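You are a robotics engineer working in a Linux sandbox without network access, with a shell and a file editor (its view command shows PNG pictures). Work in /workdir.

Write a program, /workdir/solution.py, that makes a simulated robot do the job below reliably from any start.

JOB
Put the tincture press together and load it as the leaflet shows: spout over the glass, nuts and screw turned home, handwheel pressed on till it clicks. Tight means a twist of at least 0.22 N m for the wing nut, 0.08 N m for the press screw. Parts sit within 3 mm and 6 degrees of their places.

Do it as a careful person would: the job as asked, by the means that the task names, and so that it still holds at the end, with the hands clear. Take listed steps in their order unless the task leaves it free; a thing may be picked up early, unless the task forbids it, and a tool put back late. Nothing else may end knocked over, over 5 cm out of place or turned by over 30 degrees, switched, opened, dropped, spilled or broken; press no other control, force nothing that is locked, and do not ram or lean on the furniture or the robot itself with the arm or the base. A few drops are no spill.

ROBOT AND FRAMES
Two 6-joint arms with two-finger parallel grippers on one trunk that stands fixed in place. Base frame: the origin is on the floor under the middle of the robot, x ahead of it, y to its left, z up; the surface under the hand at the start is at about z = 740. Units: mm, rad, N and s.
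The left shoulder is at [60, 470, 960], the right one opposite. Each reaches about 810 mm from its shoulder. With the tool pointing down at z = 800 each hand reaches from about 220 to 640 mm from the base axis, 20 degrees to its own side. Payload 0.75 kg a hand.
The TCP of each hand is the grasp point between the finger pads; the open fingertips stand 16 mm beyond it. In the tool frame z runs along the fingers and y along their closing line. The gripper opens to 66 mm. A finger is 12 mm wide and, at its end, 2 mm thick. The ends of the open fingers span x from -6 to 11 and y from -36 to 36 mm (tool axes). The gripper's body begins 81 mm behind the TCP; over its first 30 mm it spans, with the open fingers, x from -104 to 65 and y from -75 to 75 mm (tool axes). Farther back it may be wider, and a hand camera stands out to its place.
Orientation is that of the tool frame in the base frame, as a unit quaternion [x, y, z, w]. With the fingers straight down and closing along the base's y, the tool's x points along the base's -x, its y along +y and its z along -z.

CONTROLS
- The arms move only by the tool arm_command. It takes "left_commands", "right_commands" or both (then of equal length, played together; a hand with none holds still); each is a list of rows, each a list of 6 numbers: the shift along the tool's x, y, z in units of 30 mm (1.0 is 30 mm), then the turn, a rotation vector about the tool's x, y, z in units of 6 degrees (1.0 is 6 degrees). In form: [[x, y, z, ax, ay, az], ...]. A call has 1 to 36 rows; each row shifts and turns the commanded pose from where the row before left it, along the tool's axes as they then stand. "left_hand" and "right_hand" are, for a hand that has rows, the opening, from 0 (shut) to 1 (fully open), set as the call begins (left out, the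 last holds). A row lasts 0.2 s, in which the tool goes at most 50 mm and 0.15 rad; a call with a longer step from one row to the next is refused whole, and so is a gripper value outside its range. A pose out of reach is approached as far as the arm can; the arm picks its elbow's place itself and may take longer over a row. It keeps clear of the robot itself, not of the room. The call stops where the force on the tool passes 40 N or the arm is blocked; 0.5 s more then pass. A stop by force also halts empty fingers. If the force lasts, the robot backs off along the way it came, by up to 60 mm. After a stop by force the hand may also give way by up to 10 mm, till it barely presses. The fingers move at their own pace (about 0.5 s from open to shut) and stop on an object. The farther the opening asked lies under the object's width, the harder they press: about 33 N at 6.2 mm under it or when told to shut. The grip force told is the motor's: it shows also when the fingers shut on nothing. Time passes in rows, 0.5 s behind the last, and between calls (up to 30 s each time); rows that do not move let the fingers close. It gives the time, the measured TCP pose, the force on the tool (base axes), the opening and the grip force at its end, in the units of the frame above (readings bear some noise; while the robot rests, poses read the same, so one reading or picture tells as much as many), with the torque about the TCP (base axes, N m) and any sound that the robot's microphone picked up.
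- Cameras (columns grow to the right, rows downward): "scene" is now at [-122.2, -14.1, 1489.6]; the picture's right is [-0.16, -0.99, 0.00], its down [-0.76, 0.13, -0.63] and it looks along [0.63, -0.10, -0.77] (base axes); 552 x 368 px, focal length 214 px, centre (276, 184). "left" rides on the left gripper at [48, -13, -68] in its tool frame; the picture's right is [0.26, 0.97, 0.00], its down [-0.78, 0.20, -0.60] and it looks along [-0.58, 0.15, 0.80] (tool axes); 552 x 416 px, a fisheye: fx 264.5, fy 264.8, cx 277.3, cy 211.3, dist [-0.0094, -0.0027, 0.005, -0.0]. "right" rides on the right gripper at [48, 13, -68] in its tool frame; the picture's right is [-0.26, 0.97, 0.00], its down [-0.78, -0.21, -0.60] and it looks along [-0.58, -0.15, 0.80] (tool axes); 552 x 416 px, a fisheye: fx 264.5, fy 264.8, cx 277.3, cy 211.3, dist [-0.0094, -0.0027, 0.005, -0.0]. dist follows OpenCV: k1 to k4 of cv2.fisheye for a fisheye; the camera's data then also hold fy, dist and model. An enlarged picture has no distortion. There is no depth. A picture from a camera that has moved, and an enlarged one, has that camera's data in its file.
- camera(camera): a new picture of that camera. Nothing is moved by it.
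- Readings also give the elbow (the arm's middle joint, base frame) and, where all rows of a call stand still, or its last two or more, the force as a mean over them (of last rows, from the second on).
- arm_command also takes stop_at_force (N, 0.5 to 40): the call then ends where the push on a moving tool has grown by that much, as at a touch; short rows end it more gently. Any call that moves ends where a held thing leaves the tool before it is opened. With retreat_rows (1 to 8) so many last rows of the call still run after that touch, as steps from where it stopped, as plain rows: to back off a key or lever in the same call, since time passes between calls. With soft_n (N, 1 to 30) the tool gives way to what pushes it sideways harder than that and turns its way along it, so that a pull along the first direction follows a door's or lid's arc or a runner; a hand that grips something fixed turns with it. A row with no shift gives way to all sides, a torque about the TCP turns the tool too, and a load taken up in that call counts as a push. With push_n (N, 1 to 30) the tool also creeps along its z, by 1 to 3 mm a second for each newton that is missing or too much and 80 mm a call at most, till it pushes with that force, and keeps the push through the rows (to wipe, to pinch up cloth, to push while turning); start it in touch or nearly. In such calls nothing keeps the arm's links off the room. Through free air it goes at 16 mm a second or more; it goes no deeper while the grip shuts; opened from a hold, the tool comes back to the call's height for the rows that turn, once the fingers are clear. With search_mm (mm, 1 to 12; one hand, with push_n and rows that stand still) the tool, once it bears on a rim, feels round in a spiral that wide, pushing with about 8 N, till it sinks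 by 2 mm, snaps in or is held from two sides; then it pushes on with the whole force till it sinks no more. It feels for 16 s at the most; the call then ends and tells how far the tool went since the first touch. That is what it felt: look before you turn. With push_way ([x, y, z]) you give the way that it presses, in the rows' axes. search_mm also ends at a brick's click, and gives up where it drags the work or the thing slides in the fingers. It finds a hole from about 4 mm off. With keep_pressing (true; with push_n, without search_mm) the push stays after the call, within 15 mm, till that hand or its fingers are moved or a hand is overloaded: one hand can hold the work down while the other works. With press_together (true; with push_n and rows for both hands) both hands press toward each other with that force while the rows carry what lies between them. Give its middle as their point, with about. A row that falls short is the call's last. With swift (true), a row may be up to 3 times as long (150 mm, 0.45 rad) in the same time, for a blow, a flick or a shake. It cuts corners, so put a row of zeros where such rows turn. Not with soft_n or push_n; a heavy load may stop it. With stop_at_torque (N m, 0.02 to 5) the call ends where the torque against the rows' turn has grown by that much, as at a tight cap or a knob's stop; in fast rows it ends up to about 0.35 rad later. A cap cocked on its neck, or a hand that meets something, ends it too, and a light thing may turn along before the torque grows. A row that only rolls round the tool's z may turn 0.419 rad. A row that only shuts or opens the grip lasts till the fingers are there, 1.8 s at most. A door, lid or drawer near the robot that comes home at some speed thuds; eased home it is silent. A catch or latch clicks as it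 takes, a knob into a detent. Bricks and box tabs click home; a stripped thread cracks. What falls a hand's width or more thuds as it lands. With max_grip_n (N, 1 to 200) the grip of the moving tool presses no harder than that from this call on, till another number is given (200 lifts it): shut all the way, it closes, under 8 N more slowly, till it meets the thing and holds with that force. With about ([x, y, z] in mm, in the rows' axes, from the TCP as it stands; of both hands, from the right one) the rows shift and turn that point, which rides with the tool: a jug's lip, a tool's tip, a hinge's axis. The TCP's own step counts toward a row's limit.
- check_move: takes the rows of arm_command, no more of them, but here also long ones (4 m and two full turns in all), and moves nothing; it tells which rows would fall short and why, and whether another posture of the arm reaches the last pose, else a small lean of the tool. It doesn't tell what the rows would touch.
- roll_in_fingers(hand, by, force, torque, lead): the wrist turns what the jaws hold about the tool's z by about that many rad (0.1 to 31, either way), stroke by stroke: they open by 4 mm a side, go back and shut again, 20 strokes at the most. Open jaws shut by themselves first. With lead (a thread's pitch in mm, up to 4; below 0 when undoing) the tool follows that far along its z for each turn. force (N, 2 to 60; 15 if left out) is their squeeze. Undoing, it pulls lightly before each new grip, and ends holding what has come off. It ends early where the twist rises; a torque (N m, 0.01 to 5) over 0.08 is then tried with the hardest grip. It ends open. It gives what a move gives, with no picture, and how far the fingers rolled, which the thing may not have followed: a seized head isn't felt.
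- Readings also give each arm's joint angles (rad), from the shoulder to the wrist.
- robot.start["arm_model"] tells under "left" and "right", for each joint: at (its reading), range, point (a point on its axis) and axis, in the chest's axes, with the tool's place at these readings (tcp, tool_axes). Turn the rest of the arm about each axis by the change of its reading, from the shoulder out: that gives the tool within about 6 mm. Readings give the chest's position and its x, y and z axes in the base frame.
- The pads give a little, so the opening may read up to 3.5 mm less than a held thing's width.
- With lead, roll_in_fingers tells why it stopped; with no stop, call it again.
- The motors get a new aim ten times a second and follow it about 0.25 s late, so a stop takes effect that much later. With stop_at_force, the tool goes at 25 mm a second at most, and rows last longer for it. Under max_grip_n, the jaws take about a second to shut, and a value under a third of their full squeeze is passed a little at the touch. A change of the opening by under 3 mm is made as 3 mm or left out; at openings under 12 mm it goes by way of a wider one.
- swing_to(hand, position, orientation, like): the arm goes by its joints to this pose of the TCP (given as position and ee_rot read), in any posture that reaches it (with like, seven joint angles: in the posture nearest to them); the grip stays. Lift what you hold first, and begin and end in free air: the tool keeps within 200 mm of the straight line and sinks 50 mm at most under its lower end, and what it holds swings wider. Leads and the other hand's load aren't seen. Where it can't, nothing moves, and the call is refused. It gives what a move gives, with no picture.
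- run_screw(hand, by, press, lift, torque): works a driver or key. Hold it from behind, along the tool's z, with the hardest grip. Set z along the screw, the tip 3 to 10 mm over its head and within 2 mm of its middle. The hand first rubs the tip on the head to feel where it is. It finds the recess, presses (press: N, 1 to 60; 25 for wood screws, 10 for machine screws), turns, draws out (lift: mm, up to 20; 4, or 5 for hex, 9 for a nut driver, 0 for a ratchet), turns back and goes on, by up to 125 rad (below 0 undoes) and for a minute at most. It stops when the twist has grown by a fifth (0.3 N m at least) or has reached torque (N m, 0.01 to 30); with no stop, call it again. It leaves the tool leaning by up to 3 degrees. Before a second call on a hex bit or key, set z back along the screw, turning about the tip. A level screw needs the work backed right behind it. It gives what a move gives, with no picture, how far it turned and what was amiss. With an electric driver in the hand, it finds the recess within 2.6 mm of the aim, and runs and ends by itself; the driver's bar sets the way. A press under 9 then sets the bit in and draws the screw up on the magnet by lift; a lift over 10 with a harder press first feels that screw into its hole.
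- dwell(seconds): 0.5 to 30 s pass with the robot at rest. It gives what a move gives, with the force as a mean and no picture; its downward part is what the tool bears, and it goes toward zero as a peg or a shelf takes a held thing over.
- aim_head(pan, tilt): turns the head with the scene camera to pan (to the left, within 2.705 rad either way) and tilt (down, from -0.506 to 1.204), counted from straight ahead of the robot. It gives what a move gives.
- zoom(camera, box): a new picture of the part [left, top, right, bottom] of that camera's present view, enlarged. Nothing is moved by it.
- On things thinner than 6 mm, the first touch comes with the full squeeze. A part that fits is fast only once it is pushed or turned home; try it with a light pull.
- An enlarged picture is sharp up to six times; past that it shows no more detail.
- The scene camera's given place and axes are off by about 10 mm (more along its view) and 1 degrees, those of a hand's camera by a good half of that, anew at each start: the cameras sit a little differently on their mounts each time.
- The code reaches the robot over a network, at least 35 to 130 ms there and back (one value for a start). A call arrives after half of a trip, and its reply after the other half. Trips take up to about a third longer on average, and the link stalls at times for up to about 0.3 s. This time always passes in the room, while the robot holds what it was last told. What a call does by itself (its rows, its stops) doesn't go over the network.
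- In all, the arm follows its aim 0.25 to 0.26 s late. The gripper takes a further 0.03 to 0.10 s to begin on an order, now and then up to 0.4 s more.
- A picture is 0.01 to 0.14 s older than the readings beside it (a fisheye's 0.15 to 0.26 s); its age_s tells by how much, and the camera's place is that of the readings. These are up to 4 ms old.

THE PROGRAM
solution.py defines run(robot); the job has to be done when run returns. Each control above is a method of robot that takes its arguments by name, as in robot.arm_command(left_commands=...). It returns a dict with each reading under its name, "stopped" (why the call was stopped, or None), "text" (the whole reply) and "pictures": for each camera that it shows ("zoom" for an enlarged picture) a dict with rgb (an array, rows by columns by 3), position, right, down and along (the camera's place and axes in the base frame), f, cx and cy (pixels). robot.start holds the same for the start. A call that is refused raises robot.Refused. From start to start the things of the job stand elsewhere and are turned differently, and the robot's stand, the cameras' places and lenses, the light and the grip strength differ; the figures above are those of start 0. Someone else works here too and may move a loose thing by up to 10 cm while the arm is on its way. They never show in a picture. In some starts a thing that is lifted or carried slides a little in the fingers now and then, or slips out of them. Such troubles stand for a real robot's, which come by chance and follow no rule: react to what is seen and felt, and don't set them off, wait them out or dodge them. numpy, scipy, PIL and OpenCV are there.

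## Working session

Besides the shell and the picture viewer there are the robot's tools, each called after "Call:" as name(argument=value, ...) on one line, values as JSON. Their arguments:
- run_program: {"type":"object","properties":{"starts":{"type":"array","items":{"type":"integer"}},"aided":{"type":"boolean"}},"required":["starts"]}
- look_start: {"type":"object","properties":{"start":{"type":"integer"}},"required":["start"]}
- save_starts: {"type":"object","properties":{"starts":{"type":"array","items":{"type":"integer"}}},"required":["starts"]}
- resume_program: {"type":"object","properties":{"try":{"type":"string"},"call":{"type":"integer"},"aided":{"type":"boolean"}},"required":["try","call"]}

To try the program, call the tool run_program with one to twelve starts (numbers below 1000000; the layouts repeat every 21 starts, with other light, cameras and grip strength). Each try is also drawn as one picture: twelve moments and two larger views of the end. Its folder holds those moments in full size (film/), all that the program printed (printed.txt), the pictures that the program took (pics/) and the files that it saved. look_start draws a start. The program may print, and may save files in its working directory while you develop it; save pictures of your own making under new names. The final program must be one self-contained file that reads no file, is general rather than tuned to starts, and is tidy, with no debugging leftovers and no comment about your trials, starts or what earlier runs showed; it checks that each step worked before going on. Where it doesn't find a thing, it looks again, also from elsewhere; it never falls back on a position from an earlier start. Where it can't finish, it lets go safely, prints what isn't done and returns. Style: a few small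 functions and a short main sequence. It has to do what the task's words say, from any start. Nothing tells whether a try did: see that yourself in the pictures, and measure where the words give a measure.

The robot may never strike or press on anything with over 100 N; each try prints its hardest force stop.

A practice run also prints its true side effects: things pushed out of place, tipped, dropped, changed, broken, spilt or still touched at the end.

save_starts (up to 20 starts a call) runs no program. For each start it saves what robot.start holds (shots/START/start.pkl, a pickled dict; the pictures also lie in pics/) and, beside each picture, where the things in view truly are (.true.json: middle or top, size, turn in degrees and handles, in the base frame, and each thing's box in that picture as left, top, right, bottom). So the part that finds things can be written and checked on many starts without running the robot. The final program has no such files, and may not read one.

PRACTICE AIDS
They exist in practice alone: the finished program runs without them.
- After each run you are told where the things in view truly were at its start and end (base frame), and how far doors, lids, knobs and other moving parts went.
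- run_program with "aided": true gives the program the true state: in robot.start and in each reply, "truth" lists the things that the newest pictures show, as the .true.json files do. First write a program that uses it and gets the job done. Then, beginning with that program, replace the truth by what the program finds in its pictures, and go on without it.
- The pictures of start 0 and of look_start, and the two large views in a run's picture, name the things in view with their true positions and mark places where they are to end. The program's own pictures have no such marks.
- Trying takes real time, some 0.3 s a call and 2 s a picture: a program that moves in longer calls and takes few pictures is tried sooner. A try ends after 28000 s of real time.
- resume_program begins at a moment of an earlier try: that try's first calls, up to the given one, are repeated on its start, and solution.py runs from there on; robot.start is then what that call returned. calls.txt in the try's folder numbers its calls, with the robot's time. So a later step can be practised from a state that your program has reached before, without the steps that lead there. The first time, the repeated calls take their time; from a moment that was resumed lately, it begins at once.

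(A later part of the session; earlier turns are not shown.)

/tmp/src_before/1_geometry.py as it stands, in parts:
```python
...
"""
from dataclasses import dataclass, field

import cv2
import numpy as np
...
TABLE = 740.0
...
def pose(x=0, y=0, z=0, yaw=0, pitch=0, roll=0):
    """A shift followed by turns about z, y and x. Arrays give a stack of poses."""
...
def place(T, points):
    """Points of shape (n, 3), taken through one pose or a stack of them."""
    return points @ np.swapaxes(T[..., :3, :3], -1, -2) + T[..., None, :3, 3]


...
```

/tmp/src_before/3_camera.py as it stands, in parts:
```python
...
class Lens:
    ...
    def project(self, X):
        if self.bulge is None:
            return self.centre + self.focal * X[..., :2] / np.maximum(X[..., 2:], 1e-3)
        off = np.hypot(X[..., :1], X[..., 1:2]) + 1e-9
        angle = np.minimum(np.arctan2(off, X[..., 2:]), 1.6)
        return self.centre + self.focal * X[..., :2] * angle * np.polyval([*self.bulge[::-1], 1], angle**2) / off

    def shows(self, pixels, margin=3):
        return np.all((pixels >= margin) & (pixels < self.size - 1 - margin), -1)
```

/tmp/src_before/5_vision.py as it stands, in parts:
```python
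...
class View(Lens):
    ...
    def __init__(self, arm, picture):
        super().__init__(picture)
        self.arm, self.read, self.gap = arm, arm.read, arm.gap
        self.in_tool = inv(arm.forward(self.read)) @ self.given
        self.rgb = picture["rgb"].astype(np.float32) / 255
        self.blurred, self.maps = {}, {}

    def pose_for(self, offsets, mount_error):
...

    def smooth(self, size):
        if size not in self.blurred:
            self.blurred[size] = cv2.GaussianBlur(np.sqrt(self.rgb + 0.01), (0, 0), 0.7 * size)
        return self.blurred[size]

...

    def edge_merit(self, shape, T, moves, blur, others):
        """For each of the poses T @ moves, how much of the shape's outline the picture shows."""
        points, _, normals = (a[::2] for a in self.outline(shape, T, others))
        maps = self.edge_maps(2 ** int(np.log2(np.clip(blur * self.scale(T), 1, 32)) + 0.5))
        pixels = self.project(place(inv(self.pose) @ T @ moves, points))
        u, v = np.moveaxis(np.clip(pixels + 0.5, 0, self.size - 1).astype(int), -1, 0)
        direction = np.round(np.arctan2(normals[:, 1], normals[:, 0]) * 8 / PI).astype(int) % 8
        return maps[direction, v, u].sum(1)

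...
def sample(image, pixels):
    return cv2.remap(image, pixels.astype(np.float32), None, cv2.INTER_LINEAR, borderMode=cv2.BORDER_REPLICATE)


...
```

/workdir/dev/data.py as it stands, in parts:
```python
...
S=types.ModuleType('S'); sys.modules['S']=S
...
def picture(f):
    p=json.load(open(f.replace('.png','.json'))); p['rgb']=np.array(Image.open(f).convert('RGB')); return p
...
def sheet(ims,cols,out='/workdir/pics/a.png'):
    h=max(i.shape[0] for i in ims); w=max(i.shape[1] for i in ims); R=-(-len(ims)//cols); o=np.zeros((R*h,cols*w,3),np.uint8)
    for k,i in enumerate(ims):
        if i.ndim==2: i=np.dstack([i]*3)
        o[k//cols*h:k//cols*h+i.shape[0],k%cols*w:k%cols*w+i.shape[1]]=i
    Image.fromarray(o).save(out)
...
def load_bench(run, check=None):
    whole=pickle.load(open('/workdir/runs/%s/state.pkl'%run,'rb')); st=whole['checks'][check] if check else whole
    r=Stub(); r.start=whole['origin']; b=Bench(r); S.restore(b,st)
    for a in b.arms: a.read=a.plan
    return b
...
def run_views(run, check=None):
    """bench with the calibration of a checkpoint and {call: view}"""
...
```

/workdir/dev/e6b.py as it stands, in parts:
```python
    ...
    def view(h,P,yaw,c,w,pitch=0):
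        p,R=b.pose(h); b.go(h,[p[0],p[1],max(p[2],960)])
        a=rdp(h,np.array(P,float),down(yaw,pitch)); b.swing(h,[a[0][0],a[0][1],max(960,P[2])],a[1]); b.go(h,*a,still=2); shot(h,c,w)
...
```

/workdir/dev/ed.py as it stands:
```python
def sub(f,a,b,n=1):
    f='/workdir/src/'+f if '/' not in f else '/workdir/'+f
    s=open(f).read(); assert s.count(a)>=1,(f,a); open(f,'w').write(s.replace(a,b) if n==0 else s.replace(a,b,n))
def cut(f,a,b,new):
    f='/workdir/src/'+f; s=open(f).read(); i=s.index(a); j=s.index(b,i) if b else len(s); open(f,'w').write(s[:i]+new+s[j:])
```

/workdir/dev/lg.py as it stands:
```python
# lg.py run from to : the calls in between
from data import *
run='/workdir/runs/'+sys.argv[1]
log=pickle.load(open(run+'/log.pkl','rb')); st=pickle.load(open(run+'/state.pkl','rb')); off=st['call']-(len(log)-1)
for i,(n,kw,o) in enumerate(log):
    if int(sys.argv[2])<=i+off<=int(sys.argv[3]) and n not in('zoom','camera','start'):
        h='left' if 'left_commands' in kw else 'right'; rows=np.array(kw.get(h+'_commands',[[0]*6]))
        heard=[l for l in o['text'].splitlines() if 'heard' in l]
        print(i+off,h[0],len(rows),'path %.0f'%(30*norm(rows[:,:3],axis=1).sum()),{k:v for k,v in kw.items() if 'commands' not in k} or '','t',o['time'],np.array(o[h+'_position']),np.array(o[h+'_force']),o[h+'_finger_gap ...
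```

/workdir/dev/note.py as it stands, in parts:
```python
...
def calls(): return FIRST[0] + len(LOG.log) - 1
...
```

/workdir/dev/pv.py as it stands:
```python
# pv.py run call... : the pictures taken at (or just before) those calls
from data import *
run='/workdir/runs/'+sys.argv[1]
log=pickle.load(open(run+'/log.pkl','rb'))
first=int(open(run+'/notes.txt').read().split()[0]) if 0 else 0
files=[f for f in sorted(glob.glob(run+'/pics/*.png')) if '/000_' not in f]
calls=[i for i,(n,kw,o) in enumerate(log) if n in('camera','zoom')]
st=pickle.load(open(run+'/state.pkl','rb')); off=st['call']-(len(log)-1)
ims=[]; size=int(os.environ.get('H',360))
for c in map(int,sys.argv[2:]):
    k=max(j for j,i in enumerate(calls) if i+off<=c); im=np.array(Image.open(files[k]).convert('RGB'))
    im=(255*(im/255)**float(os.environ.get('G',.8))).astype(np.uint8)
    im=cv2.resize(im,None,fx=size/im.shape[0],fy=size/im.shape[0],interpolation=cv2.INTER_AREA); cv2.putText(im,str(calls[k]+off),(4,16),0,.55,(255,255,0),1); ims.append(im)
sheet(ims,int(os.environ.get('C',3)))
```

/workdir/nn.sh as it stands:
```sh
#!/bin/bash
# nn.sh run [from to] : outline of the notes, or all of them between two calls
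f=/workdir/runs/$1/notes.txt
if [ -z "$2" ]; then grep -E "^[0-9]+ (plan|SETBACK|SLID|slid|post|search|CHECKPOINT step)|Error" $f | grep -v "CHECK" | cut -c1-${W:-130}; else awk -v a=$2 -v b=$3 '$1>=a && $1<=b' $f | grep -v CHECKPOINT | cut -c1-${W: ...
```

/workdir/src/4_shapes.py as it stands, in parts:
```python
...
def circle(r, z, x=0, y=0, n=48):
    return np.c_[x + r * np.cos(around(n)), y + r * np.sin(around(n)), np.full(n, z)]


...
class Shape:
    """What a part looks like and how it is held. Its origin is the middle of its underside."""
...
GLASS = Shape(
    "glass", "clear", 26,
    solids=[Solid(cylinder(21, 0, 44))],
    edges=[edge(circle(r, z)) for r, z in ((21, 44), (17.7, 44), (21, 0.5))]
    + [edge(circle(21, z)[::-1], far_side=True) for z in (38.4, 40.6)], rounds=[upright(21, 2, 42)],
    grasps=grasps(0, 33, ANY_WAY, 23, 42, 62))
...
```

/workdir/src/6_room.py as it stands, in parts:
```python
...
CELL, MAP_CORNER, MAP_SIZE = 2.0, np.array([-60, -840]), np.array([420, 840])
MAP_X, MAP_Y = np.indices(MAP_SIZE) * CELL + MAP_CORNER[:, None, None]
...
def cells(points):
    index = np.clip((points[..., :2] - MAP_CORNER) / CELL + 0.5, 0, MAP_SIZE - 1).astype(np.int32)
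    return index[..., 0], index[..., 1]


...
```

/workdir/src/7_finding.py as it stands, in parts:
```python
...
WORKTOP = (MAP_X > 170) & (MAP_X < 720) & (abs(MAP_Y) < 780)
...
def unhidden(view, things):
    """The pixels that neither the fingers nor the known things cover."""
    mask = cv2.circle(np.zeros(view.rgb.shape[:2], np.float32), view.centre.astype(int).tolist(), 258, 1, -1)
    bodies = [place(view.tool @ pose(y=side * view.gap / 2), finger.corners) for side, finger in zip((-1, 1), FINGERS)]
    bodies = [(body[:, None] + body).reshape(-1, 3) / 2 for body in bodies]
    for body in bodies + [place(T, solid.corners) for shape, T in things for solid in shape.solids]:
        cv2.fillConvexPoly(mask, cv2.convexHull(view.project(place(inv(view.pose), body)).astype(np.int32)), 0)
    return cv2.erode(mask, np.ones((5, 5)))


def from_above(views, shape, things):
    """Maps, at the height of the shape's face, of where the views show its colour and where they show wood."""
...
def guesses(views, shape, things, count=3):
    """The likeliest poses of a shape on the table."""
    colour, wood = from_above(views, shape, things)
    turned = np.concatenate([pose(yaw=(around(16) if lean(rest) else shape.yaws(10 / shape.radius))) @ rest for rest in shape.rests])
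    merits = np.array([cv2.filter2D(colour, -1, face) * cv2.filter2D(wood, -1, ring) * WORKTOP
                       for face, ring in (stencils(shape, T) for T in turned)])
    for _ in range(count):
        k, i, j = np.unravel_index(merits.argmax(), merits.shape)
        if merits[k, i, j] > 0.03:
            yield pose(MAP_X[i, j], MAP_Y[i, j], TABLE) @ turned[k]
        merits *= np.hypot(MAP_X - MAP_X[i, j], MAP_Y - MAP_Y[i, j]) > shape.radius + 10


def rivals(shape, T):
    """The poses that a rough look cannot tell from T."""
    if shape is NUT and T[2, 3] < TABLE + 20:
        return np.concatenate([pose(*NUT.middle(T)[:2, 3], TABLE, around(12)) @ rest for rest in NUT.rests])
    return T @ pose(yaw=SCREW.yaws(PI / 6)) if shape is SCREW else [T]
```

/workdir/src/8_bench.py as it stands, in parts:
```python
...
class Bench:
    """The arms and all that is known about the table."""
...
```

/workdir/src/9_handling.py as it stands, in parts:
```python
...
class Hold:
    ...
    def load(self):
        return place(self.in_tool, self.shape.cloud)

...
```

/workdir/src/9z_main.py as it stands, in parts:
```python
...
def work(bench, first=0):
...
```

View /workdir/pics/a.png

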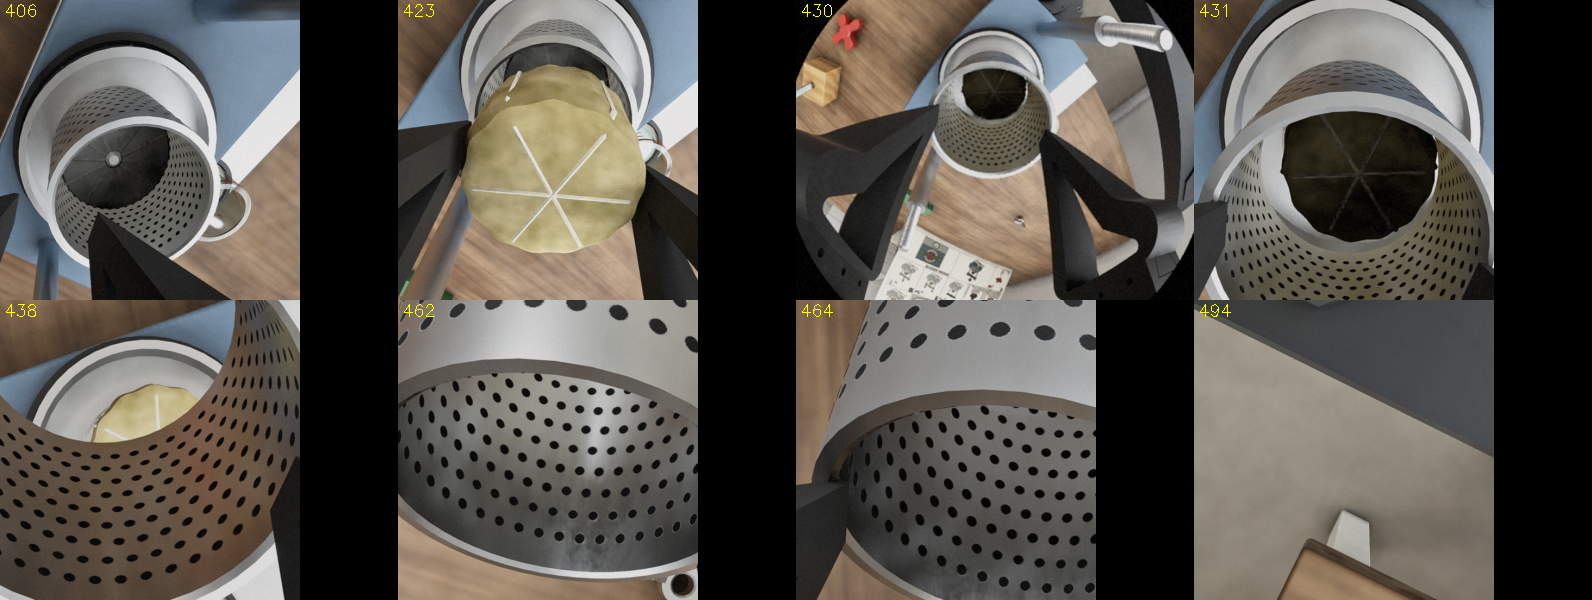

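```bash
cd /workdir/dev; python3 lg.py 031_start13 414 436; cd ..; ./nn.sh 031_start2; grep -n bundle runs/031_start2/notes.txt | tail -32 | cut -c1-130; cat runs/031_start2/printed.txt | cut -c1-300 | head -20
```

```text
414 l 5 path 23  t 1196.9 [446.1 296.1 777.6] [1.4 0.4 1.7] 65.9  
415 l 3 path 0 {'max_grip_n': 5, 'left_hand': 0.0} t 1199.3 [445.2 296.2 775.9] [-0.8  0.6  2.4] 53.2  
416 l 10 path 62  t 1202.0 [445.3 296.  821.5] [-1.5 -0.5 -5.3] 53.2  
418 l 24 path 412  t 1208.8 [353.   79.4 918.4] [ 2.5 -2.2  2.4] 53.2  
421 l 9 path 26  t 1213.3 [352.7  78.2 906.3] [ 1.  -1.1  1.6] 53.2  
422 l 10 path 51  t 1216.2 [353.5  78.7 904.5] [ 1.3 -1.8  2.5] 53.2  
425 l 6 path 13  t 1220.3 [354.2  78.7 893.9] [ 1.2 -1.2  2. ] 53.2  
426 l 7 path 15  t 1222.5 [353.6  78.9 879.8] [ 2.1 -1.4  2. ] 53.2  
427 l 4 path 3  t 1224.1 [350.9  80.6 878. ] [-1.1  2.   0.3] 53.2  
428 l 3 path 0 {'max_grip_n': 200, 'left_hand': 1.0} t 1230.3 [351.4  80.1 878. ] [ 1.9 -1.   3.8] 54.5  
429 l 8 path 63  t 1232.8 [351.9  79.2 921.8] [-0.1  0.7 -4.6] 54.5  
432 l 4 path 0  t 1236.0 [352.2  78.7 923.3] [ 0.  -0.1 -5.6] 54.5  
433 l 3 path 0 {'max_grip_n': 200, 'left_hand': 0.946969696969697} t 1242.2 [352.4  77.9 927. ] [-1.   0.6 -2.7] 54.5  
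434 l 8 path 58  t 1244.6 [353.1  77.8 979.3] [ 0.3  0.8 -5.1] 54.5  
435 l 3 path 0 {'max_grip_n': 200, 'left_hand': 1.0} t 1250.8 [353.   78.  982.7] [-0.6  0.4 -4.5] 54.8  
436 r 3 path 0 {'max_grip_n': 200, 'right_hand': 1.0} t 1252.4 [ 287.2 -479.5 1079.3] [1.2 0.8 1.2] 65.6  
71 slide 234+12 right [-308.4  122.6] [359.   49.8] turn -92 short [-13.4] holder [ 29.8  44.   82.3 127.9 127.8]
71 plan glass left [359.1  19.4] goal [314. 214. 740.] cost 0+0+0 tilt 0.01
90 plan plate left [412.3 186. ] goal [532. 220. 740.] cost 0+0+0 tilt 0.00
118 post 13.6
122 slid 13.9 [-2.8 -2.   1.6] [0. 0. 0.] stopped in row 6 (right hand): the arm was blocked; the commanded pose is now the measur
132 SLID [162.7 -86.1   0.5   0.2  -0.2 -93.9] [160.4]
132 slide 227+9 left [-331.9  -38.3] [294.5  11.9] turn 81 short [-7.8] holder [ 25.6  48.   85.  118.1 164.4]
140 post 13.6
161 slid 12.2 [-2.2  4.4 -1.5] [0. 0. 0.] stopped in row 5 (left hand): the arm was blocked; the commanded pose is now the measure
170 SLID [  -1.5   48.    -0.6    1.4   -0.3 -177.2] [-6.4]
185 plan glass left [318.1 209.3] goal [288.5 117.4 748. ] cost 0+2+0 tilt 0.01
211 plan pan left [629.8 299.9] goal [292.3  32.3 796.7] cost 3+9+0 tilt 0.20
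236 plan disc left [349.9 329.3] goal [292.1  32.8 799.8] cost 2+31+0 tilt 0.00
260 plan sleeve left [441.5 281.1] goal [292.1  32.8 799.3] cost 0+3+0 tilt 0.00
285 plan bundle left [405.7 421.1] goal [291.1  33.1 845.3] cost 0+1+0 tilt 0.00
322 SETBACK the bundle is not where it was [None, None]
330 plan plate left [532.5 217.5] goal [291.5  33.9 849.7] cost 0+1+0 tilt 0.00
358 SETBACK the plate is not where it was [None, None]
402 SETBACK the plate cannot be found [None, None]
445 SETBACK the plate cannot be found [None, None]
453 plan plate left [291.4  34.9] goal [291.5  33.5 849.8] cost 17+1+0 tilt 0.02
457 SETBACK the plate is not where it was [None, None]
495 SETBACK the plate cannot be found [None, None]
538 SETBACK the plate cannot be found [None, None]
4:47 measure bundle left 0.75 [ 3.6 -0.9  1.   0.   0.1  0. ] 
5:47 measure bundle left 0.69 [ 0.1  0.1 -0.   0.1  0.1  0. ] 
170:285 SITS bundle [404.8  67.3   1.1   0. ] -67.3
171:285 plan bundle left [405.7 421.1] goal [291.1  33.1 845.3] cost 0+1+0 tilt 0.00
172:288 measure bundle left 0.68 [-0.1  0.7 -3.  -0.2 -0.3 -0. ] 
173:292 measure bundle left 0.69 [-0.3  0.1 -0.3  0.1  0.2  0. ] 
175:296 hand bundle 0.59 0.66 gap 53.7 [ 0.9  0.4  0.6  0.3 -3.  -0. ]
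176:296 CHECKPOINT bundle held
177:298 hand bundle 0.64 0.56 gap 53.7 [ 1.5  0.6  0.6  0.8 -4.6 -0.1]
180:302 hand bundle 0.61 0.71 gap 53.7 [11.8 -3.2 21.3 -1.6 -5.5 -2.5]
183:305 hand bundle 0.38 0.49 gap 53.7 [26.2 -6.2 27.3  2.  -0.1 -3.3]
186:310 hand bundle 0.56 0.54 gap 53.7 [30.  -7.4 28.4  3.   1.  -4.3]
192:322 measure bundle left 0.32 [-2.5  3.2 -0.9  0.  -0.   0. ] 
193:322 SETBACK the bundle is not where it was [None, None]
194:330 measure bundle right 0.73 [-5.2  3.1 -0.2 -0.  -0.  -0. ] 
195:330 measure bundle right 0.88 [-0.1  1.   0.2 -0.  -0.  -0. ] 
196:330 SITS bundle [6.7 0.  0.  0. ] 0.0
197:330 CHECKPOINT bundle on
<run_path>.Setback: the plate cannot be found
real 1863 7 setbacks
```

```bash
cd /workdir/dev; python3 lg.py 031_start2 293 323; rm -f ../pics/a.png; C=4 H=300 python3 pv.py 031_start2 296 298 302 305 310 311 322 330
```

```text
293 l 5 path 23  t 841.8 [398.1 424.5 780.1] [ 1.2 -0.7  2.1] 66.0  
294 l 3 path 0 {'max_grip_n': 5, 'left_hand': 0.0} t 844.0 [398.  424.9 779.8] [0.2 0.3 4. ] 53.7  
295 l 10 path 58  t 846.9 [397.1 424.3 824.3] [-1.6  0.6 -5.2] 53.7  
297 l 25 path 630  t 854.0 [291.3  51.4 919.2] [-0.4 -0.8  1.6] 53.7  
300 l 9 path 26  t 860.3 [294.3  49.6 910.6] [ 1.7 -0.3  1.2] 53.7  
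301 l 10 path 52  t 863.2 [296.6  49.  912.4] [ 1.6 -0.6  1.4] 53.7  
304 l 11 path 61  t 869.0 [302.5  58.2 931.2] [ 0.3 -1.   2.8] 53.7  
307 l 9 path 39  t 873.8 [313.2  67.1 938.4] [ 0.7 -0.9  1.9] 53.7  
308 l 10 path 48  t 876.6 [313.9  66.9 939.1] [ 0.9 -0.6  1.7] 53.7  
309 l 10 path 47  t 879.3 [312.7  66.1 939.1] [-0.2 -0.2  2.7] 53.7  
312 l 10 path 32  t 885.2 [316.2  68.4 941.8] [ 0.8 -0.9  1.7] 53.7  
313 l 10 path 46  t 888.0 [314.9  68.8 937.8] [ 1.5 -2.6  1.9] 53.7  
314 l 10 path 49  t 890.8 [315.3  67.4 940.8] [ 0.  -0.9  2.1] 53.7  
315 l 10 path 47  t 893.6 [315.2  68.2 939.2] [ 0.3  0.9 -0.1] 53.7  
316 l 7 path 16  t 895.7 [317.1  69.  929.1] [ 0.3 -1.6  0.9] 53.7  
317 l 7 path 15  t 897.9 [318.5  68.9 914.7] [ 0.2 -0.3  0.9] 53.7  
318 l 4 path 3  t 899.5 [319.1  69.9 912.6] [-2.4  2.9 -0.5] 53.7  
319 l 3 path 0 {'max_grip_n': 200, 'left_hand': 1.0} t 901.1 [319.9  70.4 912.6] [-1.4  0.7  0.7] 65.6   heard: thud
320 l 8 path 62  t 903.6 [320.9  70.5 960.8] [-0.3  0.6 -3.6] 65.6  
323 l 4 path 0  t 906.8 [320.9  70.  962. ] [ 0.6 -0.7 -2.3] 65.6  
```

View /workdir/pics/a.png

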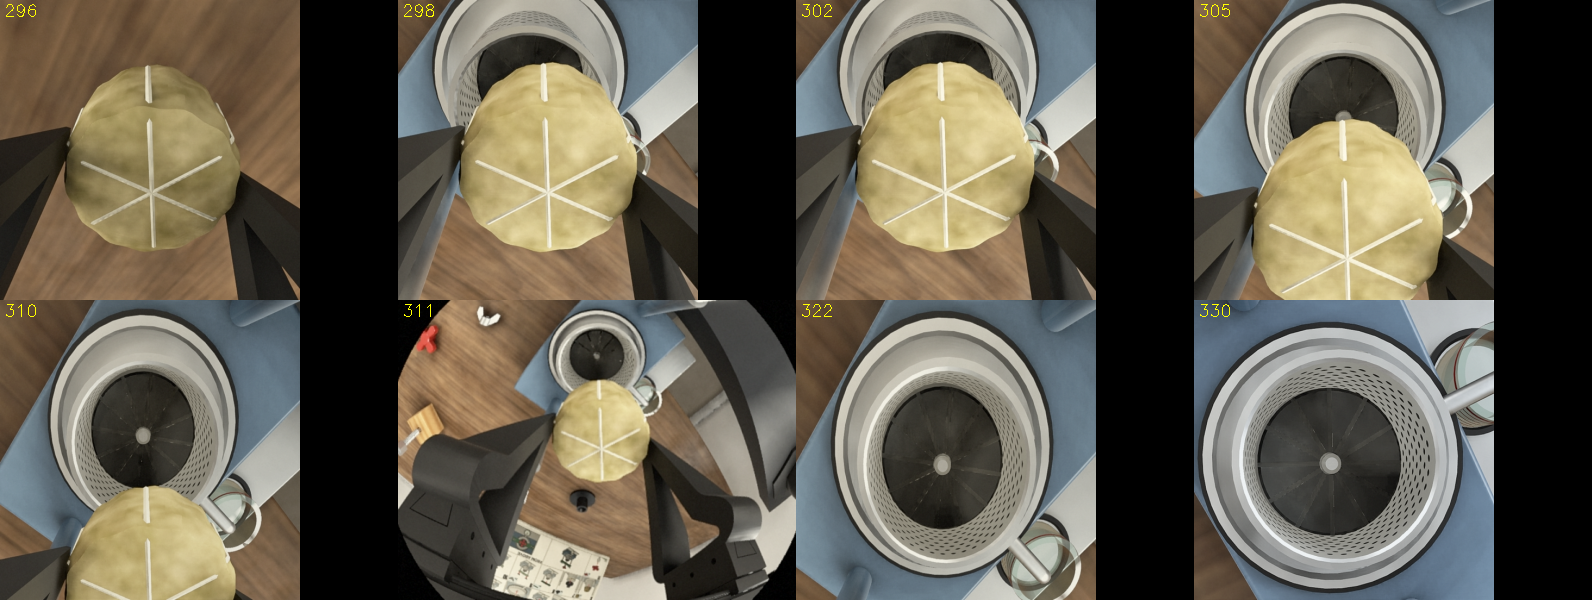

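```bash
cd /workdir/dev; cat > replay.py <<'EOF'
# replay.py run [module]: run the work against the logged replies (valid while the calls stay the same)
from data import *
import cProfile, pstats, resource
run='/workdir/runs/'+sys.argv[1]
log=pickle.load(open(run+'/log.pkl','rb'))
class Done(Exception): pass
class Replay:
    def __init__(s):
        s.start=dict(log[0][2]); s.start['pictures']={h:picture(f'{run}/pics/000_{h}.png') for h in ('left','right')}
        s.i=0; s.files=iter(f for f in sorted(glob.glob(run+'/pics/*.png')) if '/000_' not in f)
    def __getattr__(s,name):
        def call(**kw):
            s.i+=1
            if s.i>=len(log): raise Done('end')
            n,k,out=log[s.i]
            if n!=name: raise Done('diverged at %d'%s.i)
            out=dict(out)
            if n in('camera','zoom'): out['pictures']={('zoom' if n=='zoom' else k['camera']):picture(next(s.files))}
            return out
        return call
S.note=lambda *a:None; S.tell=lambda *a:None
cv2.setNumThreads(1)
r=Replay(); b=Bench(r)
def go():
    try: work(b)
    except Done as e: print(e)
p=cProfile.Profile(); p.runcall(go); print('calls',r.i,'MB',resource.getrusage(0).ru_maxrss/1000)
pstats.Stats(p).sort_stats('cumtime').print_stats(45)
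EOF
OMP_NUM_THREADS=1 timeout 560 python3 replay.py 031_start14 2>&1 | cut -c1-130 | grep -v "^$"
```

```text
calls 678 MB 1368.016
         22776385 function calls (22772782 primitive calls) in 212.924 seconds
   Ordered by: cumulative time
   List reduced from 658 to 45 due to restriction <45>
   ncalls  tottime  percall  cumtime  percall filename:lineno(function)
        1    0.000    0.000  212.925  212.925 /workdir/dev/replay.py:24(go)
        1    0.000    0.000  212.925  212.925 S:1599(work)
       13    0.000    0.000  212.804   16.370 S:1585(persist)
      648    0.439    0.001  149.609    0.231 S:623(fit)
      648    2.803    0.004  123.398    0.190 S:611(search)
     4536    9.359    0.002  115.758    0.026 S:583(edge_merit)
       13    0.000    0.000  108.260    8.328 S:1544(mount)
       13    0.001    0.000   99.195    7.630 S:1264(put_on)
      120    0.015    0.000   87.184    0.727 S:980(measure)
        1    0.006    0.006   78.186   78.186 S:1046(survey)
       13    0.000    0.000   55.145    4.242 S:1225(fetch)
     7848    0.966    0.000   43.220    0.006 S:547(outline)
       44    0.004    0.000   38.873    0.883 S:1133(see)
       90    0.003    0.000   38.340    0.426 S:1000(locate)
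     4536   18.219    0.004   38.047    0.008 S:569(edge_maps)
       40    0.001    0.000   34.475    0.862 S:1148(check)
        4    0.001    0.000   32.983    8.246 S:1205(set_down)
       11    0.001    0.000   32.875    2.989 S:1237(align)
       13    0.001    0.000   29.360    2.258 S:1006(inspect)
26219/22699    0.019    0.000   28.999    0.001 {built-in method builtins.max}
      264    0.005    0.000   28.982    0.110 S:1137(<genexpr>)
        2    0.005    0.002   28.056   14.028 S:956(sight_base)
    34038   22.384    0.001   23.486    0.001 S:270(project)
      187    0.000    0.000   23.433    0.125 {built-in method builtins.next}
       24    0.165    0.007   23.432    0.976 S:813(guesses)
    57600    0.549    0.000   20.904    0.000 S:405(hides)
   177542    0.461    0.000   20.838    0.000 S:329(hides)
   199850   11.150    0.000   20.377    0.000 S:322(span)
        2    0.000    0.000   18.560    9.280 S:1567(free_hands)
        2    0.001    0.000   18.548    9.274 S:1217(put_aside)
       18    0.002    0.000   18.520    1.029 S:1156(approach)
   169208   16.020    0.000   16.539    0.000 S:49(place)
   155639    9.198    0.000   15.978    0.000 S:26(pose)
     7848    1.257    0.000   15.820    0.002 S:389(outline)
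       15    0.000    0.000   15.606    1.040 S:1174(pick)
      175    3.702    0.021   14.005    0.080 S:718(__init__)
      163    0.005    0.000   13.164    0.081 S:880(terrain)
    31500    0.490    0.000   12.391    0.000 S:125(forward)
   604238   12.114    0.000   12.114    0.000 {method 'reduce' of 'numpy.ufunc' objects}
      526   11.755    0.022   11.755    0.022 {filter2D}
      452    4.989    0.011   11.099    0.025 S:730(crowding)
       85    0.006    0.000   10.244    0.121 S:902(swing)
       71    0.001    0.000   10.149    0.143 S:895(travel)
       12    0.911    0.076    9.943    0.829 S:789(from_above)
     4503    9.669    0.002    9.669    0.002 {GaussianBlur}
```

```bash
cd /workdir/dev; python3 - <<'EOF'
from ed import *
sub('1_geometry.py','from dataclasses import dataclass, field\n','from dataclasses import dataclass, field\nfrom functools import lru_cache\n')
sub('5_vision.py','''        self.rgb = picture["rgb"].astype(np.float32) / 255
        self.blurred, self.maps = {}, {}
''','''        self.pixels = picture["rgb"]

    @property
    def rgb(self):
        return np.float32(self.pixels) / 255
''')
cut('5_vision.py','    def smooth(self, size):','    def edge_merit','''    @lru_cache(3)
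    def smooth(self, size):
        return cv2.GaussianBlur(np.sqrt(self.rgb + 0.01), (0, 0), 0.7 * size)

    @lru_cache(1)
    def edge_strengths(self):
        """For eight directions, how strong an edge lies at each pixel."""
        dx, dy = (cv2.Scharr(self.smooth(1), cv2.CV_32F, *d) / 32 for d in ((1, 0), (0, 1)))
        xx, xy, yy = (np.einsum("ijk,ijk->ij", a, b) for a, b in ((dx, dx), (dx, dy), (dy, dy)))
        strength = 255 * np.clip(np.sqrt(xx + yy) * 20 - 0.2, 0, 1)
        return [np.uint8(strength * ((c * c * xx + 2 * c * s * xy + s * s * yy) / (xx + yy + 1e-9)) ** 4)
                for c, s in np.float32(circle(1, 0, n=16)[:8, :2])]

    @lru_cache(6)
    def edge_maps(self, spread):
        """The same within `spread` pixels."""
        near = (cv2.dilate(strength, np.ones((spread | 1, spread | 1))) for strength in self.edge_strengths())
        return np.array([np.pad(cv2.GaussianBlur(image, (0, 0), spread / 2)[1:-1, 1:-1], 1) for image in near])

''')
cut('7_finding.py','    merits = np.array([cv2.filter2D','def rivals','''    merits, which = np.zeros(MAP_SIZE), np.zeros(MAP_SIZE, int)
    for k, (face, ring) in enumerate(stencils(shape, T) for T in turned):
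        merit = cv2.filter2D(colour, -1, face) * cv2.filter2D(wood, -1, ring) * WORKTOP
        merits, which = np.maximum(merits, merit), np.where(merit > merits, k, which)
    for _ in range(count):
        best = np.unravel_index(merits.argmax(), MAP_SIZE)
        if merits[best] > 0.03:
            yield pose(MAP_X[best], MAP_Y[best], TABLE) @ turned[which[best]]
        merits *= np.hypot(MAP_X - MAP_X[best], MAP_Y - MAP_Y[best]) > shape.radius + 10


''')
sub('7_finding.py','np.zeros(view.rgb.shape[:2], np.float32)','np.zeros(view.size[::-1], np.float32)')
EOF
OMP_NUM_THREADS=1 timeout 560 python3 replay.py 031_start14 2>&1 | cut -c1-130 | grep -v "^$" | head -24
```

```text
diverged at 21
calls 21 MB 226.584
         261621 function calls (261611 primitive calls) in 12.047 seconds
   Ordered by: cumulative time
   List reduced from 470 to 45 due to restriction <45>
   ncalls  tottime  percall  cumtime  percall filename:lineno(function)
        1    0.000    0.000   12.047   12.047 /workdir/dev/replay.py:24(go)
        1    0.000    0.000   12.047   12.047 S:1605(work)
        1    0.000    0.000   12.047   12.047 S:1591(persist)
        1    0.001    0.001   12.047   12.047 S:1052(survey)
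        9    0.000    0.000    7.210    0.801 {built-in method builtins.next}
        2    0.204    0.102    7.210    3.605 S:817(guesses)
      166    5.544    0.033    5.544    0.033 {filter2D}
        1    0.000    0.000    2.868    2.868 S:945(survey_views)
        8    0.002    0.000    2.735    0.342 S:929(go_over)
        9    0.018    0.002    1.774    0.197 S:917(vantages)
        1    0.000    0.000    1.637    1.637 S:954(find_fingers)
        8    0.005    0.001    1.629    0.204 S:627(fit)
       21    0.001    0.000    1.551    0.074 S:886(terrain)
       21    0.253    0.012    1.550    0.074 S:722(__init__)
        8    0.037    0.005    1.437    0.180 S:615(search)
       56    0.074    0.001    1.335    0.024 S:587(edge_merit)
        9    0.000    0.000    1.233    0.137 S:901(travel)
       12    0.012    0.001    1.229    0.102 S:908(swing)
```

```bash
cd /workdir; for r in 031_start2 031_start8 031_start13 031_start14; do echo $r; grep -E "^[0-9]+ (pull|slid|SLID|slide)" runs/$r/notes.txt | cut -c1-120; done
```

```text
031_start2
71 slide 234+12 right [-308.4  122.6] [359.   49.8] turn -92 short [-13.4] holder [ 29.8  44.   82.3 127.9 127.8]
118 pull 0.0 off -0.0 [-0.3 -0.4 -1.3] [-2.5 -3.2  3.4]
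119 pull 5.0 off 7.0 [ 14.9 -13.5  -1.9] [18.2 11.5 -5. ]
120 pull 10.0 off 11.0 [ 28.5 -31.1  -1.4] [18.8  4.5 -4.8]
121 pull 12.0 off 13.0 [ 44.  -50.8  -1.2] [  0.2 -15.6   0.3]
122 slid 13.9 [-2.8 -2.   1.6] [0. 0. 0.] stopped in row 6 (right hand): the arm was blocked; the commanded pose is now 
132 SLID [162.7 -86.1   0.5   0.2  -0.2 -93.9] [160.4]
132 slide 227+9 left [-331.9  -38.3] [294.5  11.9] turn 81 short [-7.8] holder [ 25.6  48.   85.  118.1 164.4]
140 pull 0.0 off 0.0 [ 0.6 -0.6 -1.5] [ 1.9 -2.   7.1]
141 pull 14.0 off -6.0 [10.2  6.9 -2.4] [ 19.5 -12.5  -5. ]
142 pull 25.0 off -11.0 [21.3 18.9 -2. ] [19.3 -9.3 -4.9]
143 pull 39.0 off -12.0 [29.8 32.  -1.4] [15.1  0.6 -3.2]
144 pull 53.0 off -10.0 [38.3 43.4 -0.4] [11.2  7.1  0.8]
145 pull 80.0 off -0.0 [36.1 43.4 -1.3] [12.5  2.8 -8.4]
146 pull 111.0 off 13.0 [29.9 29.2 -0.4] [9.  3.9 0.5]
147 pull 138.0 off 13.0 [28.4 16.4 -0.8] [17.8 -9.8 -7.2]
148 pull 164.0 off 2.0 [27.4 14.4 -0.4] [18.8 -9.9 -6.2]
149 pull 181.0 off -4.0 [33.2 19.2  0.3] [18.9 -8.9 -8.2]
150 pull 203.0 off -3.0 [35.  22.7 -0.2] [16.4 -0.8 -2.5]
151 pull 228.0 off 3.0 [34.9 19.9  0.2] [17.4 -4.3 -5.1]
152 pull 245.0 off -1.0 [41.1 21.3 -0.1] [18.2 -4.4 -4.4]
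153 pull 271.0 off 1.0 [39.4 19.7 -0.1] [17.3 -0.6 -3.5]
154 pull 290.0 off 1.0 [44.5 19.5  1.1] [15.7  0.9 -2. ]
155 pull 340.0 off 5.0 [19.3 11.2 -0.8] [ 5.7 -0.2 -1.3]
156 pull 348.0 off 7.0 [ 6.2  2.8 -1.1] [ 3.1 -6.5 -2. ]
157 pull 348.0 off 7.0 [-6.9 -5.4 -1.2] [ -0.2 -11.   -4. ]
158 pull 349.0 off 5.0 [-20.7 -12.2  -0.5] [ -5.8 -13.6  -4.1]
159 pull 348.0 off 3.0 [-34.6 -16.7  -0.9] [ -9.3 -13.8  -5.5]
160 pull 348.0 off 3.0 [-48.2 -21.1  -1. ] [-16.5 -10.5  -3.1]
161 slid 12.2 [-2.2  4.4 -1.5] [0. 0. 0.] stopped in row 5 (left hand): the arm was blocked; the commanded pose is now t
170 SLID [  -1.5   48.    -0.6    1.4   -0.3 -177.2] [-6.4]
031_start8
71 slide 177+9 left [-322.8 -130. ] [315.3 -34.1] turn 78 short [-15.2] holder [138.1  98.8  92.4 112.3 143.9]
135 pull 0.0 off 0.0 [ 0.  -0.3  2. ] [ 1.  -0.3  4.1]
136 pull 6.0 off -4.0 [15.5 10.5  2.6] [ 21.  -14.3  -5.2]
137 pull 13.0 off -9.0 [27.5 24.5  2.8] [20.9 -9.4 -4.4]
138 pull 21.0 off -11.0 [38.7 41.   3.2] [ 5.2 11.4 -0.4]
139 pull 27.0 off -12.0 [50.9 58.5  2.1] [-5.  25.2  2.8]
140 pull 63.0 off 7.0 [42.7 47.1  1.9] [-5.9 26.2  4.1]
141 pull 90.0 off 7.0 [42.5 39.1  0.9] [11.7 -0.9 -0.2]
142 pull 126.0 off 8.0 [34.6 26.8  1.5] [15.5 -7.7 -3.8]
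143 pull 140.0 off 2.0 [44.3 28.8  1. ] [ 20.4 -10.   -4.3]
144 pull 157.0 off -2.0 [49.6 33.2  0.7] [19.9 -7.5 -4.8]
145 pull 190.0 off 4.0 [43.3 26.4  0.5] [ 7.8 14.1 -2.2]
146 pull 204.0 off 1.0 [53.2 29.5  0.9] [17.5 -5.2 -5.4]
147 pull 225.0 off 1.0 [56.2 29.1  0.6] [12.3 14.3 -2.2]
148 slid 13.7 [-2.6  2.4  1.4] [0. 0. 0.] stopped in row 6 (left hand): the arm was blocked; the commanded pose is now t
157 SLID [-113.2  -41.5   -1.1   -0.2    0.3   -3.2] [86.6]
157 slide 93+10 right [-142.1 -114.1] [346.8 -61.4] turn -57 short [-23.4] holder [158.2 120.3 173.4 191.6 169.7]
185 pull 0.0 off 0.0 [-0.9  1.5 -0.5] [-3.  -3.8  3.2]
186 pull 18.0 off 19.0 [15.9 -9.3 -0.8] [18.3 10.4 -5.5]
187 pull 38.0 off 24.0 [ 33.9 -25.7  -0.1] [22.   5.7 -5.3]
188 pull 58.0 off 23.0 [ 51.2 -40.7   1.3] [22.7 -0.2 -3.3]
189 pull 80.0 off -9.0 [ 46.8 -32.2   0.2] [21.4  0.9 -5.1]
190 pull 107.0 off -14.0 [ 35.7 -23.3  -0.4] [18.5  4.  -5.3]
191 pull 134.0 off -14.0 [ 24.8 -13.9   0.9] [14.   3.2 -5.4]
192 pull 160.0 off -18.0 [11.3 -1.7  1.3] [12.1  9.3 -8.1]
193 pull 186.0 off -13.0 [0.  6.2 1.2] [ 9.2 12.3 -8. ]
194 pull 186.0 off -11.0 [-10.3  12.5   0.5] [-6.3  4.6 -4. ]
195 pull 185.0 off -9.0 [-18.1  18.3  -0.2] [-9.5  7.4 -5.8]
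196 pull 185.0 off -9.0 [-25.8  24.    0.1] [-13.3   7.8  -3.7]
197 pull 184.0 off -4.0 [-29.9  25.9  -0.1] [-16.3   5.4  -1.5]
198 pull 183.0 off -1.0 [-31.5  26.3   0.2] [-17.1   2.9   1. ]
198 slid 13.7 [-17.1   2.9   1. ] [-31.5  26.3   0.2] None
208 SLID [ 7.7 11.5 -1.1 -1.3  0.5  8. ] [-27.9]
455 pull 0.0 off -0.0 [-1.8  1.  -1.6] [-6.2 -1.2  2.1]
456 pull 21.0 off 0.0 [ 0.9 -1.1 -0.7] [ 9.5  2.9 -3.1]
457 pull 35.0 off 0.0 [ 1.6 -1.8 -1. ] [11.6  3.3 -2. ]
457 slid 20.8 [11.6  3.3 -2. ] [ 1.6 -1.8 -1. ] None
031_start13
111 slide 275+14 right [-172.5  -40.9] [366.3  84.8] turn -46 short [-6.1] holder [ 70.3  56.3 100.2 123.5 130.2]
121 pull 0.0 off 0.0 [-0.  -0.7 -2.3] [-2.6 -1.7  2.2]
122 pull 24.0 off -1.0 [-1.   0.4 -1.7] [ 9.   9.1 -2.3]
123 pull 35.0 off -1.0 [-1.2  1.3 -1.9] [ 8.6  8.2 -2.1]
123 slid 20.8 [ 8.6  8.2 -2.1] [-1.2  1.3 -1.9] None
210 slide 244+14 right [-172.5  -40.9] [366.3  84.8] turn -46 short [-6.1] holder [103.3  74.7 104.4 134.2 146. ]
243 pull 0.0 off 0.0 [-1.2  0.2 -3.5] [0.3 2.6 2.8]
244 pull 14.0 off 7.0 [ 9.9 -4.5 -2.8] [15.4 18.7 -6.3]
245 pull 29.0 off 12.0 [ 21.5 -13.7  -1.6] [15.9 14.6 -7.3]
246 pull 43.0 off 13.0 [ 34.3 -24.3  -2.2] [13.8 10.8 -5.9]
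247 pull 56.0 off 11.0 [ 48.  -32.5  -1.9] [16.   7.3 -4.8]
248 pull 74.0 off 5.0 [ 54.5 -36.4  -0.6] [14.5  1.8 -3.4]
249 pull 100.0 off -5.0 [ 51.4 -32.2  -0.5] [11.9  0.6 -3.6]
250 pull 128.0 off -9.0 [ 45.4 -23.9   0.2] [16.2  8.5 -5.2]
251 pull 156.0 off -8.0 [ 39.6 -17.3  -0.1] [17.5 10.6 -7.3]
252 pull 181.0 off -4.0 [ 35.2 -14.7   0.3] [16.3 13.  -8.9]
253 pull 181.0 off -4.0 [ 30.8 -12.    0.6] [12.2 11.9 -6. ]
254 pull 181.0 off -3.0 [26.1 -9.7  0.2] [13.  13.4 -6.8]
255 pull 181.0 off -3.0 [21.5 -7.7 -0.4] [10.9 13.  -7.1]
256 pull 181.0 off -3.0 [17.1 -5.6  0.6] [10.7 15.6 -6.8]
257 slid 13.5 [ 8.2 13.9 -7.1] [13.  -3.8 -0.2] None
268 SLID [-3.9  9.3  0.3 -0.   0.  -6. ] [5.5]
268 slide 166+7 left [-42.   60.3] [352.6 112.8] turn -24 short [-11.6] holder [134.9 140.6 140.6 133.7 123.9]
277 pull 0.0 off -0.0 [-0.3  0.7 -0.8] [-0.8  2.   0.9]
278 pull 20.0 off 4.0 [-1.1 -4.7 -1.4] [  7.7 -17.2  -6.6]
279 pull 44.0 off 6.0 [-6.  -7.6 -1.1] [  5.8 -16.8  -7.8]
280 pull 69.0 off 4.0 [-10.1  -9.5  -0.9] [  4.2 -16.8  -6.5]
281 pull 75.0 off 3.0 [-13.6 -10.1  -0.1] [  2.7 -16.   -7.2]
281 slid 13.8 [  2.7 -16.   -7.2] [-13.6 -10.1  -0.1] None
292 SLID [ 6.1  0.3 -0.  -0.   0.   1.4] [-16.3]
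031_start14
```

```bash
cd /workdir/dev; cat > t36.py <<'EOF'
from data import *
ims=[]
for run in sys.argv[1:]:
    b,get=run_views(run,'surveyed')
    views=[get(c) for c in get.calls[:18]]
    views=[v for v in views if v.bulge is not None][:8]
    tot=np.zeros((*MAP_SIZE,4),np.float32)
    for v in views:
        X=place(inv(v.pose),np.dstack([MAP_X,MAP_Y,np.full(MAP_SIZE,TABLE)])); px=v.project(X); m=unhidden(v,[])
        tot+=sample(np.dstack([v.rgb,np.ones_like(m)])*m[...,None],px)*(v.shows(px)*(400/norm(X,axis=2))**6)[...,None]
    rgb=(255*np.clip(tot[...,:3]/(tot[...,3:]+1e-6),0,1)**.8).astype(np.uint8)
    _,wood=from_above(views,Shape('t','wood',0,GLASS.solids,[GLASS.edges]),[])
    e=load_bench(run)
    for pts,c in ((e.base.corners,(255,0,255)),):
        cv2.polylines(rgb,[cv2.convexHull(np.ascontiguousarray(np.transpose(cells(pts)[::-1])))],True,c,1)
    rgb[abs(b.beyond-4)<3]=(0,255,255)
    ims+= [rgb[::-1,::-1][:,40:-40],(255*wood.clip(0,1)).astype(np.uint8)[::-1,::-1][:,40:-40]]
sheet(ims,2)
EOF
rm -f ../pics/a.png; python3 t36.py 031_start2 031_start8 031_start13
```

```text
(no output)
```

View /workdir/pics/a.png

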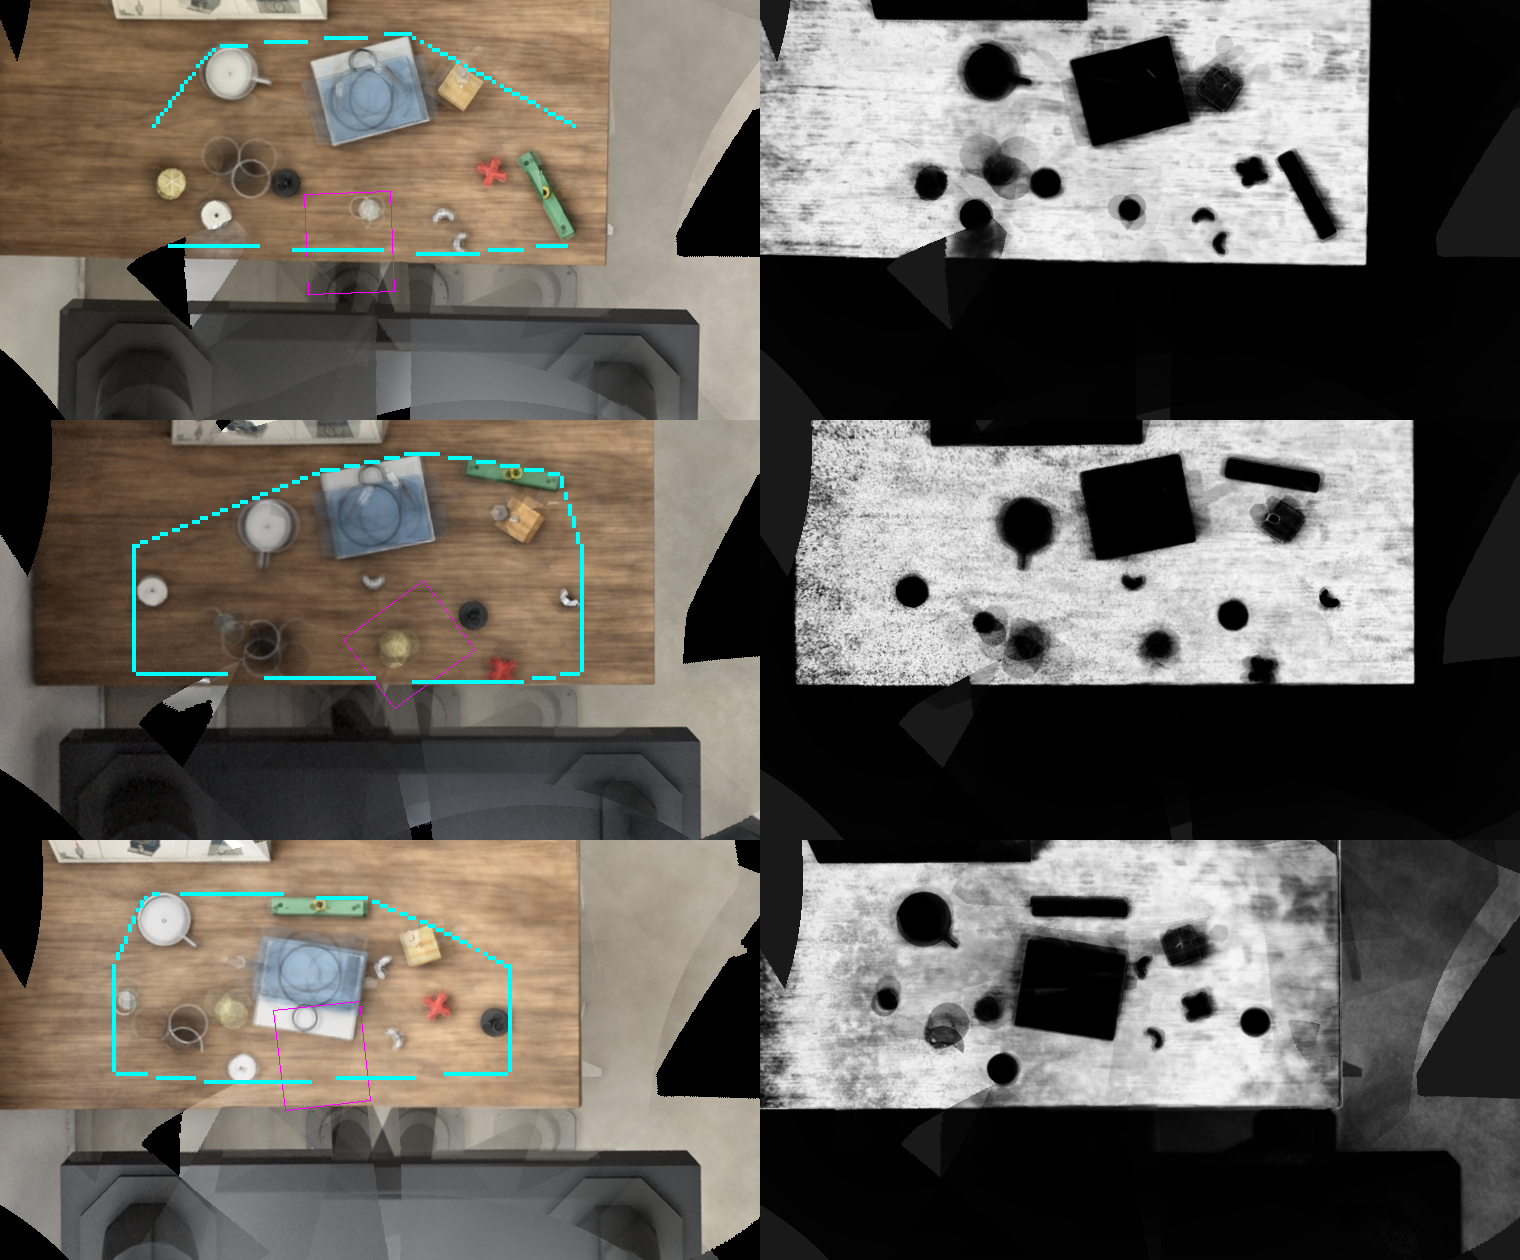

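```bash
cd /workdir; for r in 031_start14 031_start8; do grep -E "bundle" runs/$r/notes.txt | tail -7 | cut -c1-110; done; grep -E "SITS|measure base" runs/031_start8/notes.txt | tail -8; cat runs/031_start8/notes.txt | grep -E "SETBACK|search"|cut -c1-150;  cat runs/031_start14/notes.txt | grep -E "SETBACK|search"|cut -c1-150
```

```text
198 hand bundle 0.63 0.64 gap 53.0 [-0.3  0.2 -1.2  0.5 -1.1  0.1]
198 CHECKPOINT bundle held
200 hand bundle 0.66 0.56 gap 53.0 [-0.2  0.4 -1.4  1.  -1.2  0. ]
206 hand bundle 0.66 0.61 gap 53.0 [-0.2  0.5 -1.4  1.2 -1.4  0.1]
214 measure bundle left 0.69 [ 2.8 -2.4  0.1 -0.5 -0.   0. ] 
214 SITS bundle [3.6 0.1 0.5 0. ] 0.1
214 CHECKPOINT bundle on
405 hand bundle 0.68 0.71 gap 52.9 [-1.4  0.3  0.6 -0.1 -0.1 -0.1]
405 CHECKPOINT bundle held
407 hand bundle 0.68 0.66 gap 52.9 [-1.3  0.   0.7 -0.6 -0.4  0. ]
412 hand bundle 0.66 0.61 gap 52.9 [-1.2  0.   0.7 -0.6 -0.4  0.1]
420 measure bundle right 0.52 [0.6 4.5 1.6 0.  0.  0. ] 
420 SITS bundle [4.5 1.6 0.  0. ] 1.6
420 CHECKPOINT bundle on
780 measure base right 0.81 [ 0.3  1.  -0.4  0.1  0.1 -0.1] 
781 SITS press screw [0.3 1.2 0.2 0. ] -1.2
783 SITS handwheel [168.9 240.    1.6  16.4] -240.0
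798 measure base right 0.92 [ 1.1 -0.3 -0.7  0.1 -0.1 -0.2] 
802 measure base right 0.92 [-0.1 -0.4  0.2 -0.  -0.  -0. ] 
809 measure base right 0.88 [-0.2  0.7  0.5  0.1 -0.   0.1] 
810 SITS handwheel [ 0.7 -0.8  0.4  0.1] 0.8
822 SITS handwheel [0.4 0.8 0.2 0.3] 0.8
283 SETBACK the pan did not go into its place [None, None]
365 SETBACK the sleeve did not go into its place [None, None]
498 search [-0.2 -0.8  0. ] [-1.1 -0.5  0. ] , tilt: [0.024, 0.824]
804 search [-0.8 -0.4  1. ] [-0.2  0.2  1.6] , tilt: [0.024, 0.824]
259 search [-1.   0.1  0.7] [12.4 -0.9  2.9] , tilt: [0.543, 0.887]
298 SETBACK the wing nut has slid in the hand [None, None]
444 SETBACK the wing nut has slid in the hand [None, None]
480 search [ 0.5 -0.3  5.2] [12.  -4.9  4.6] , tilt: [0.543, 0.887]
```

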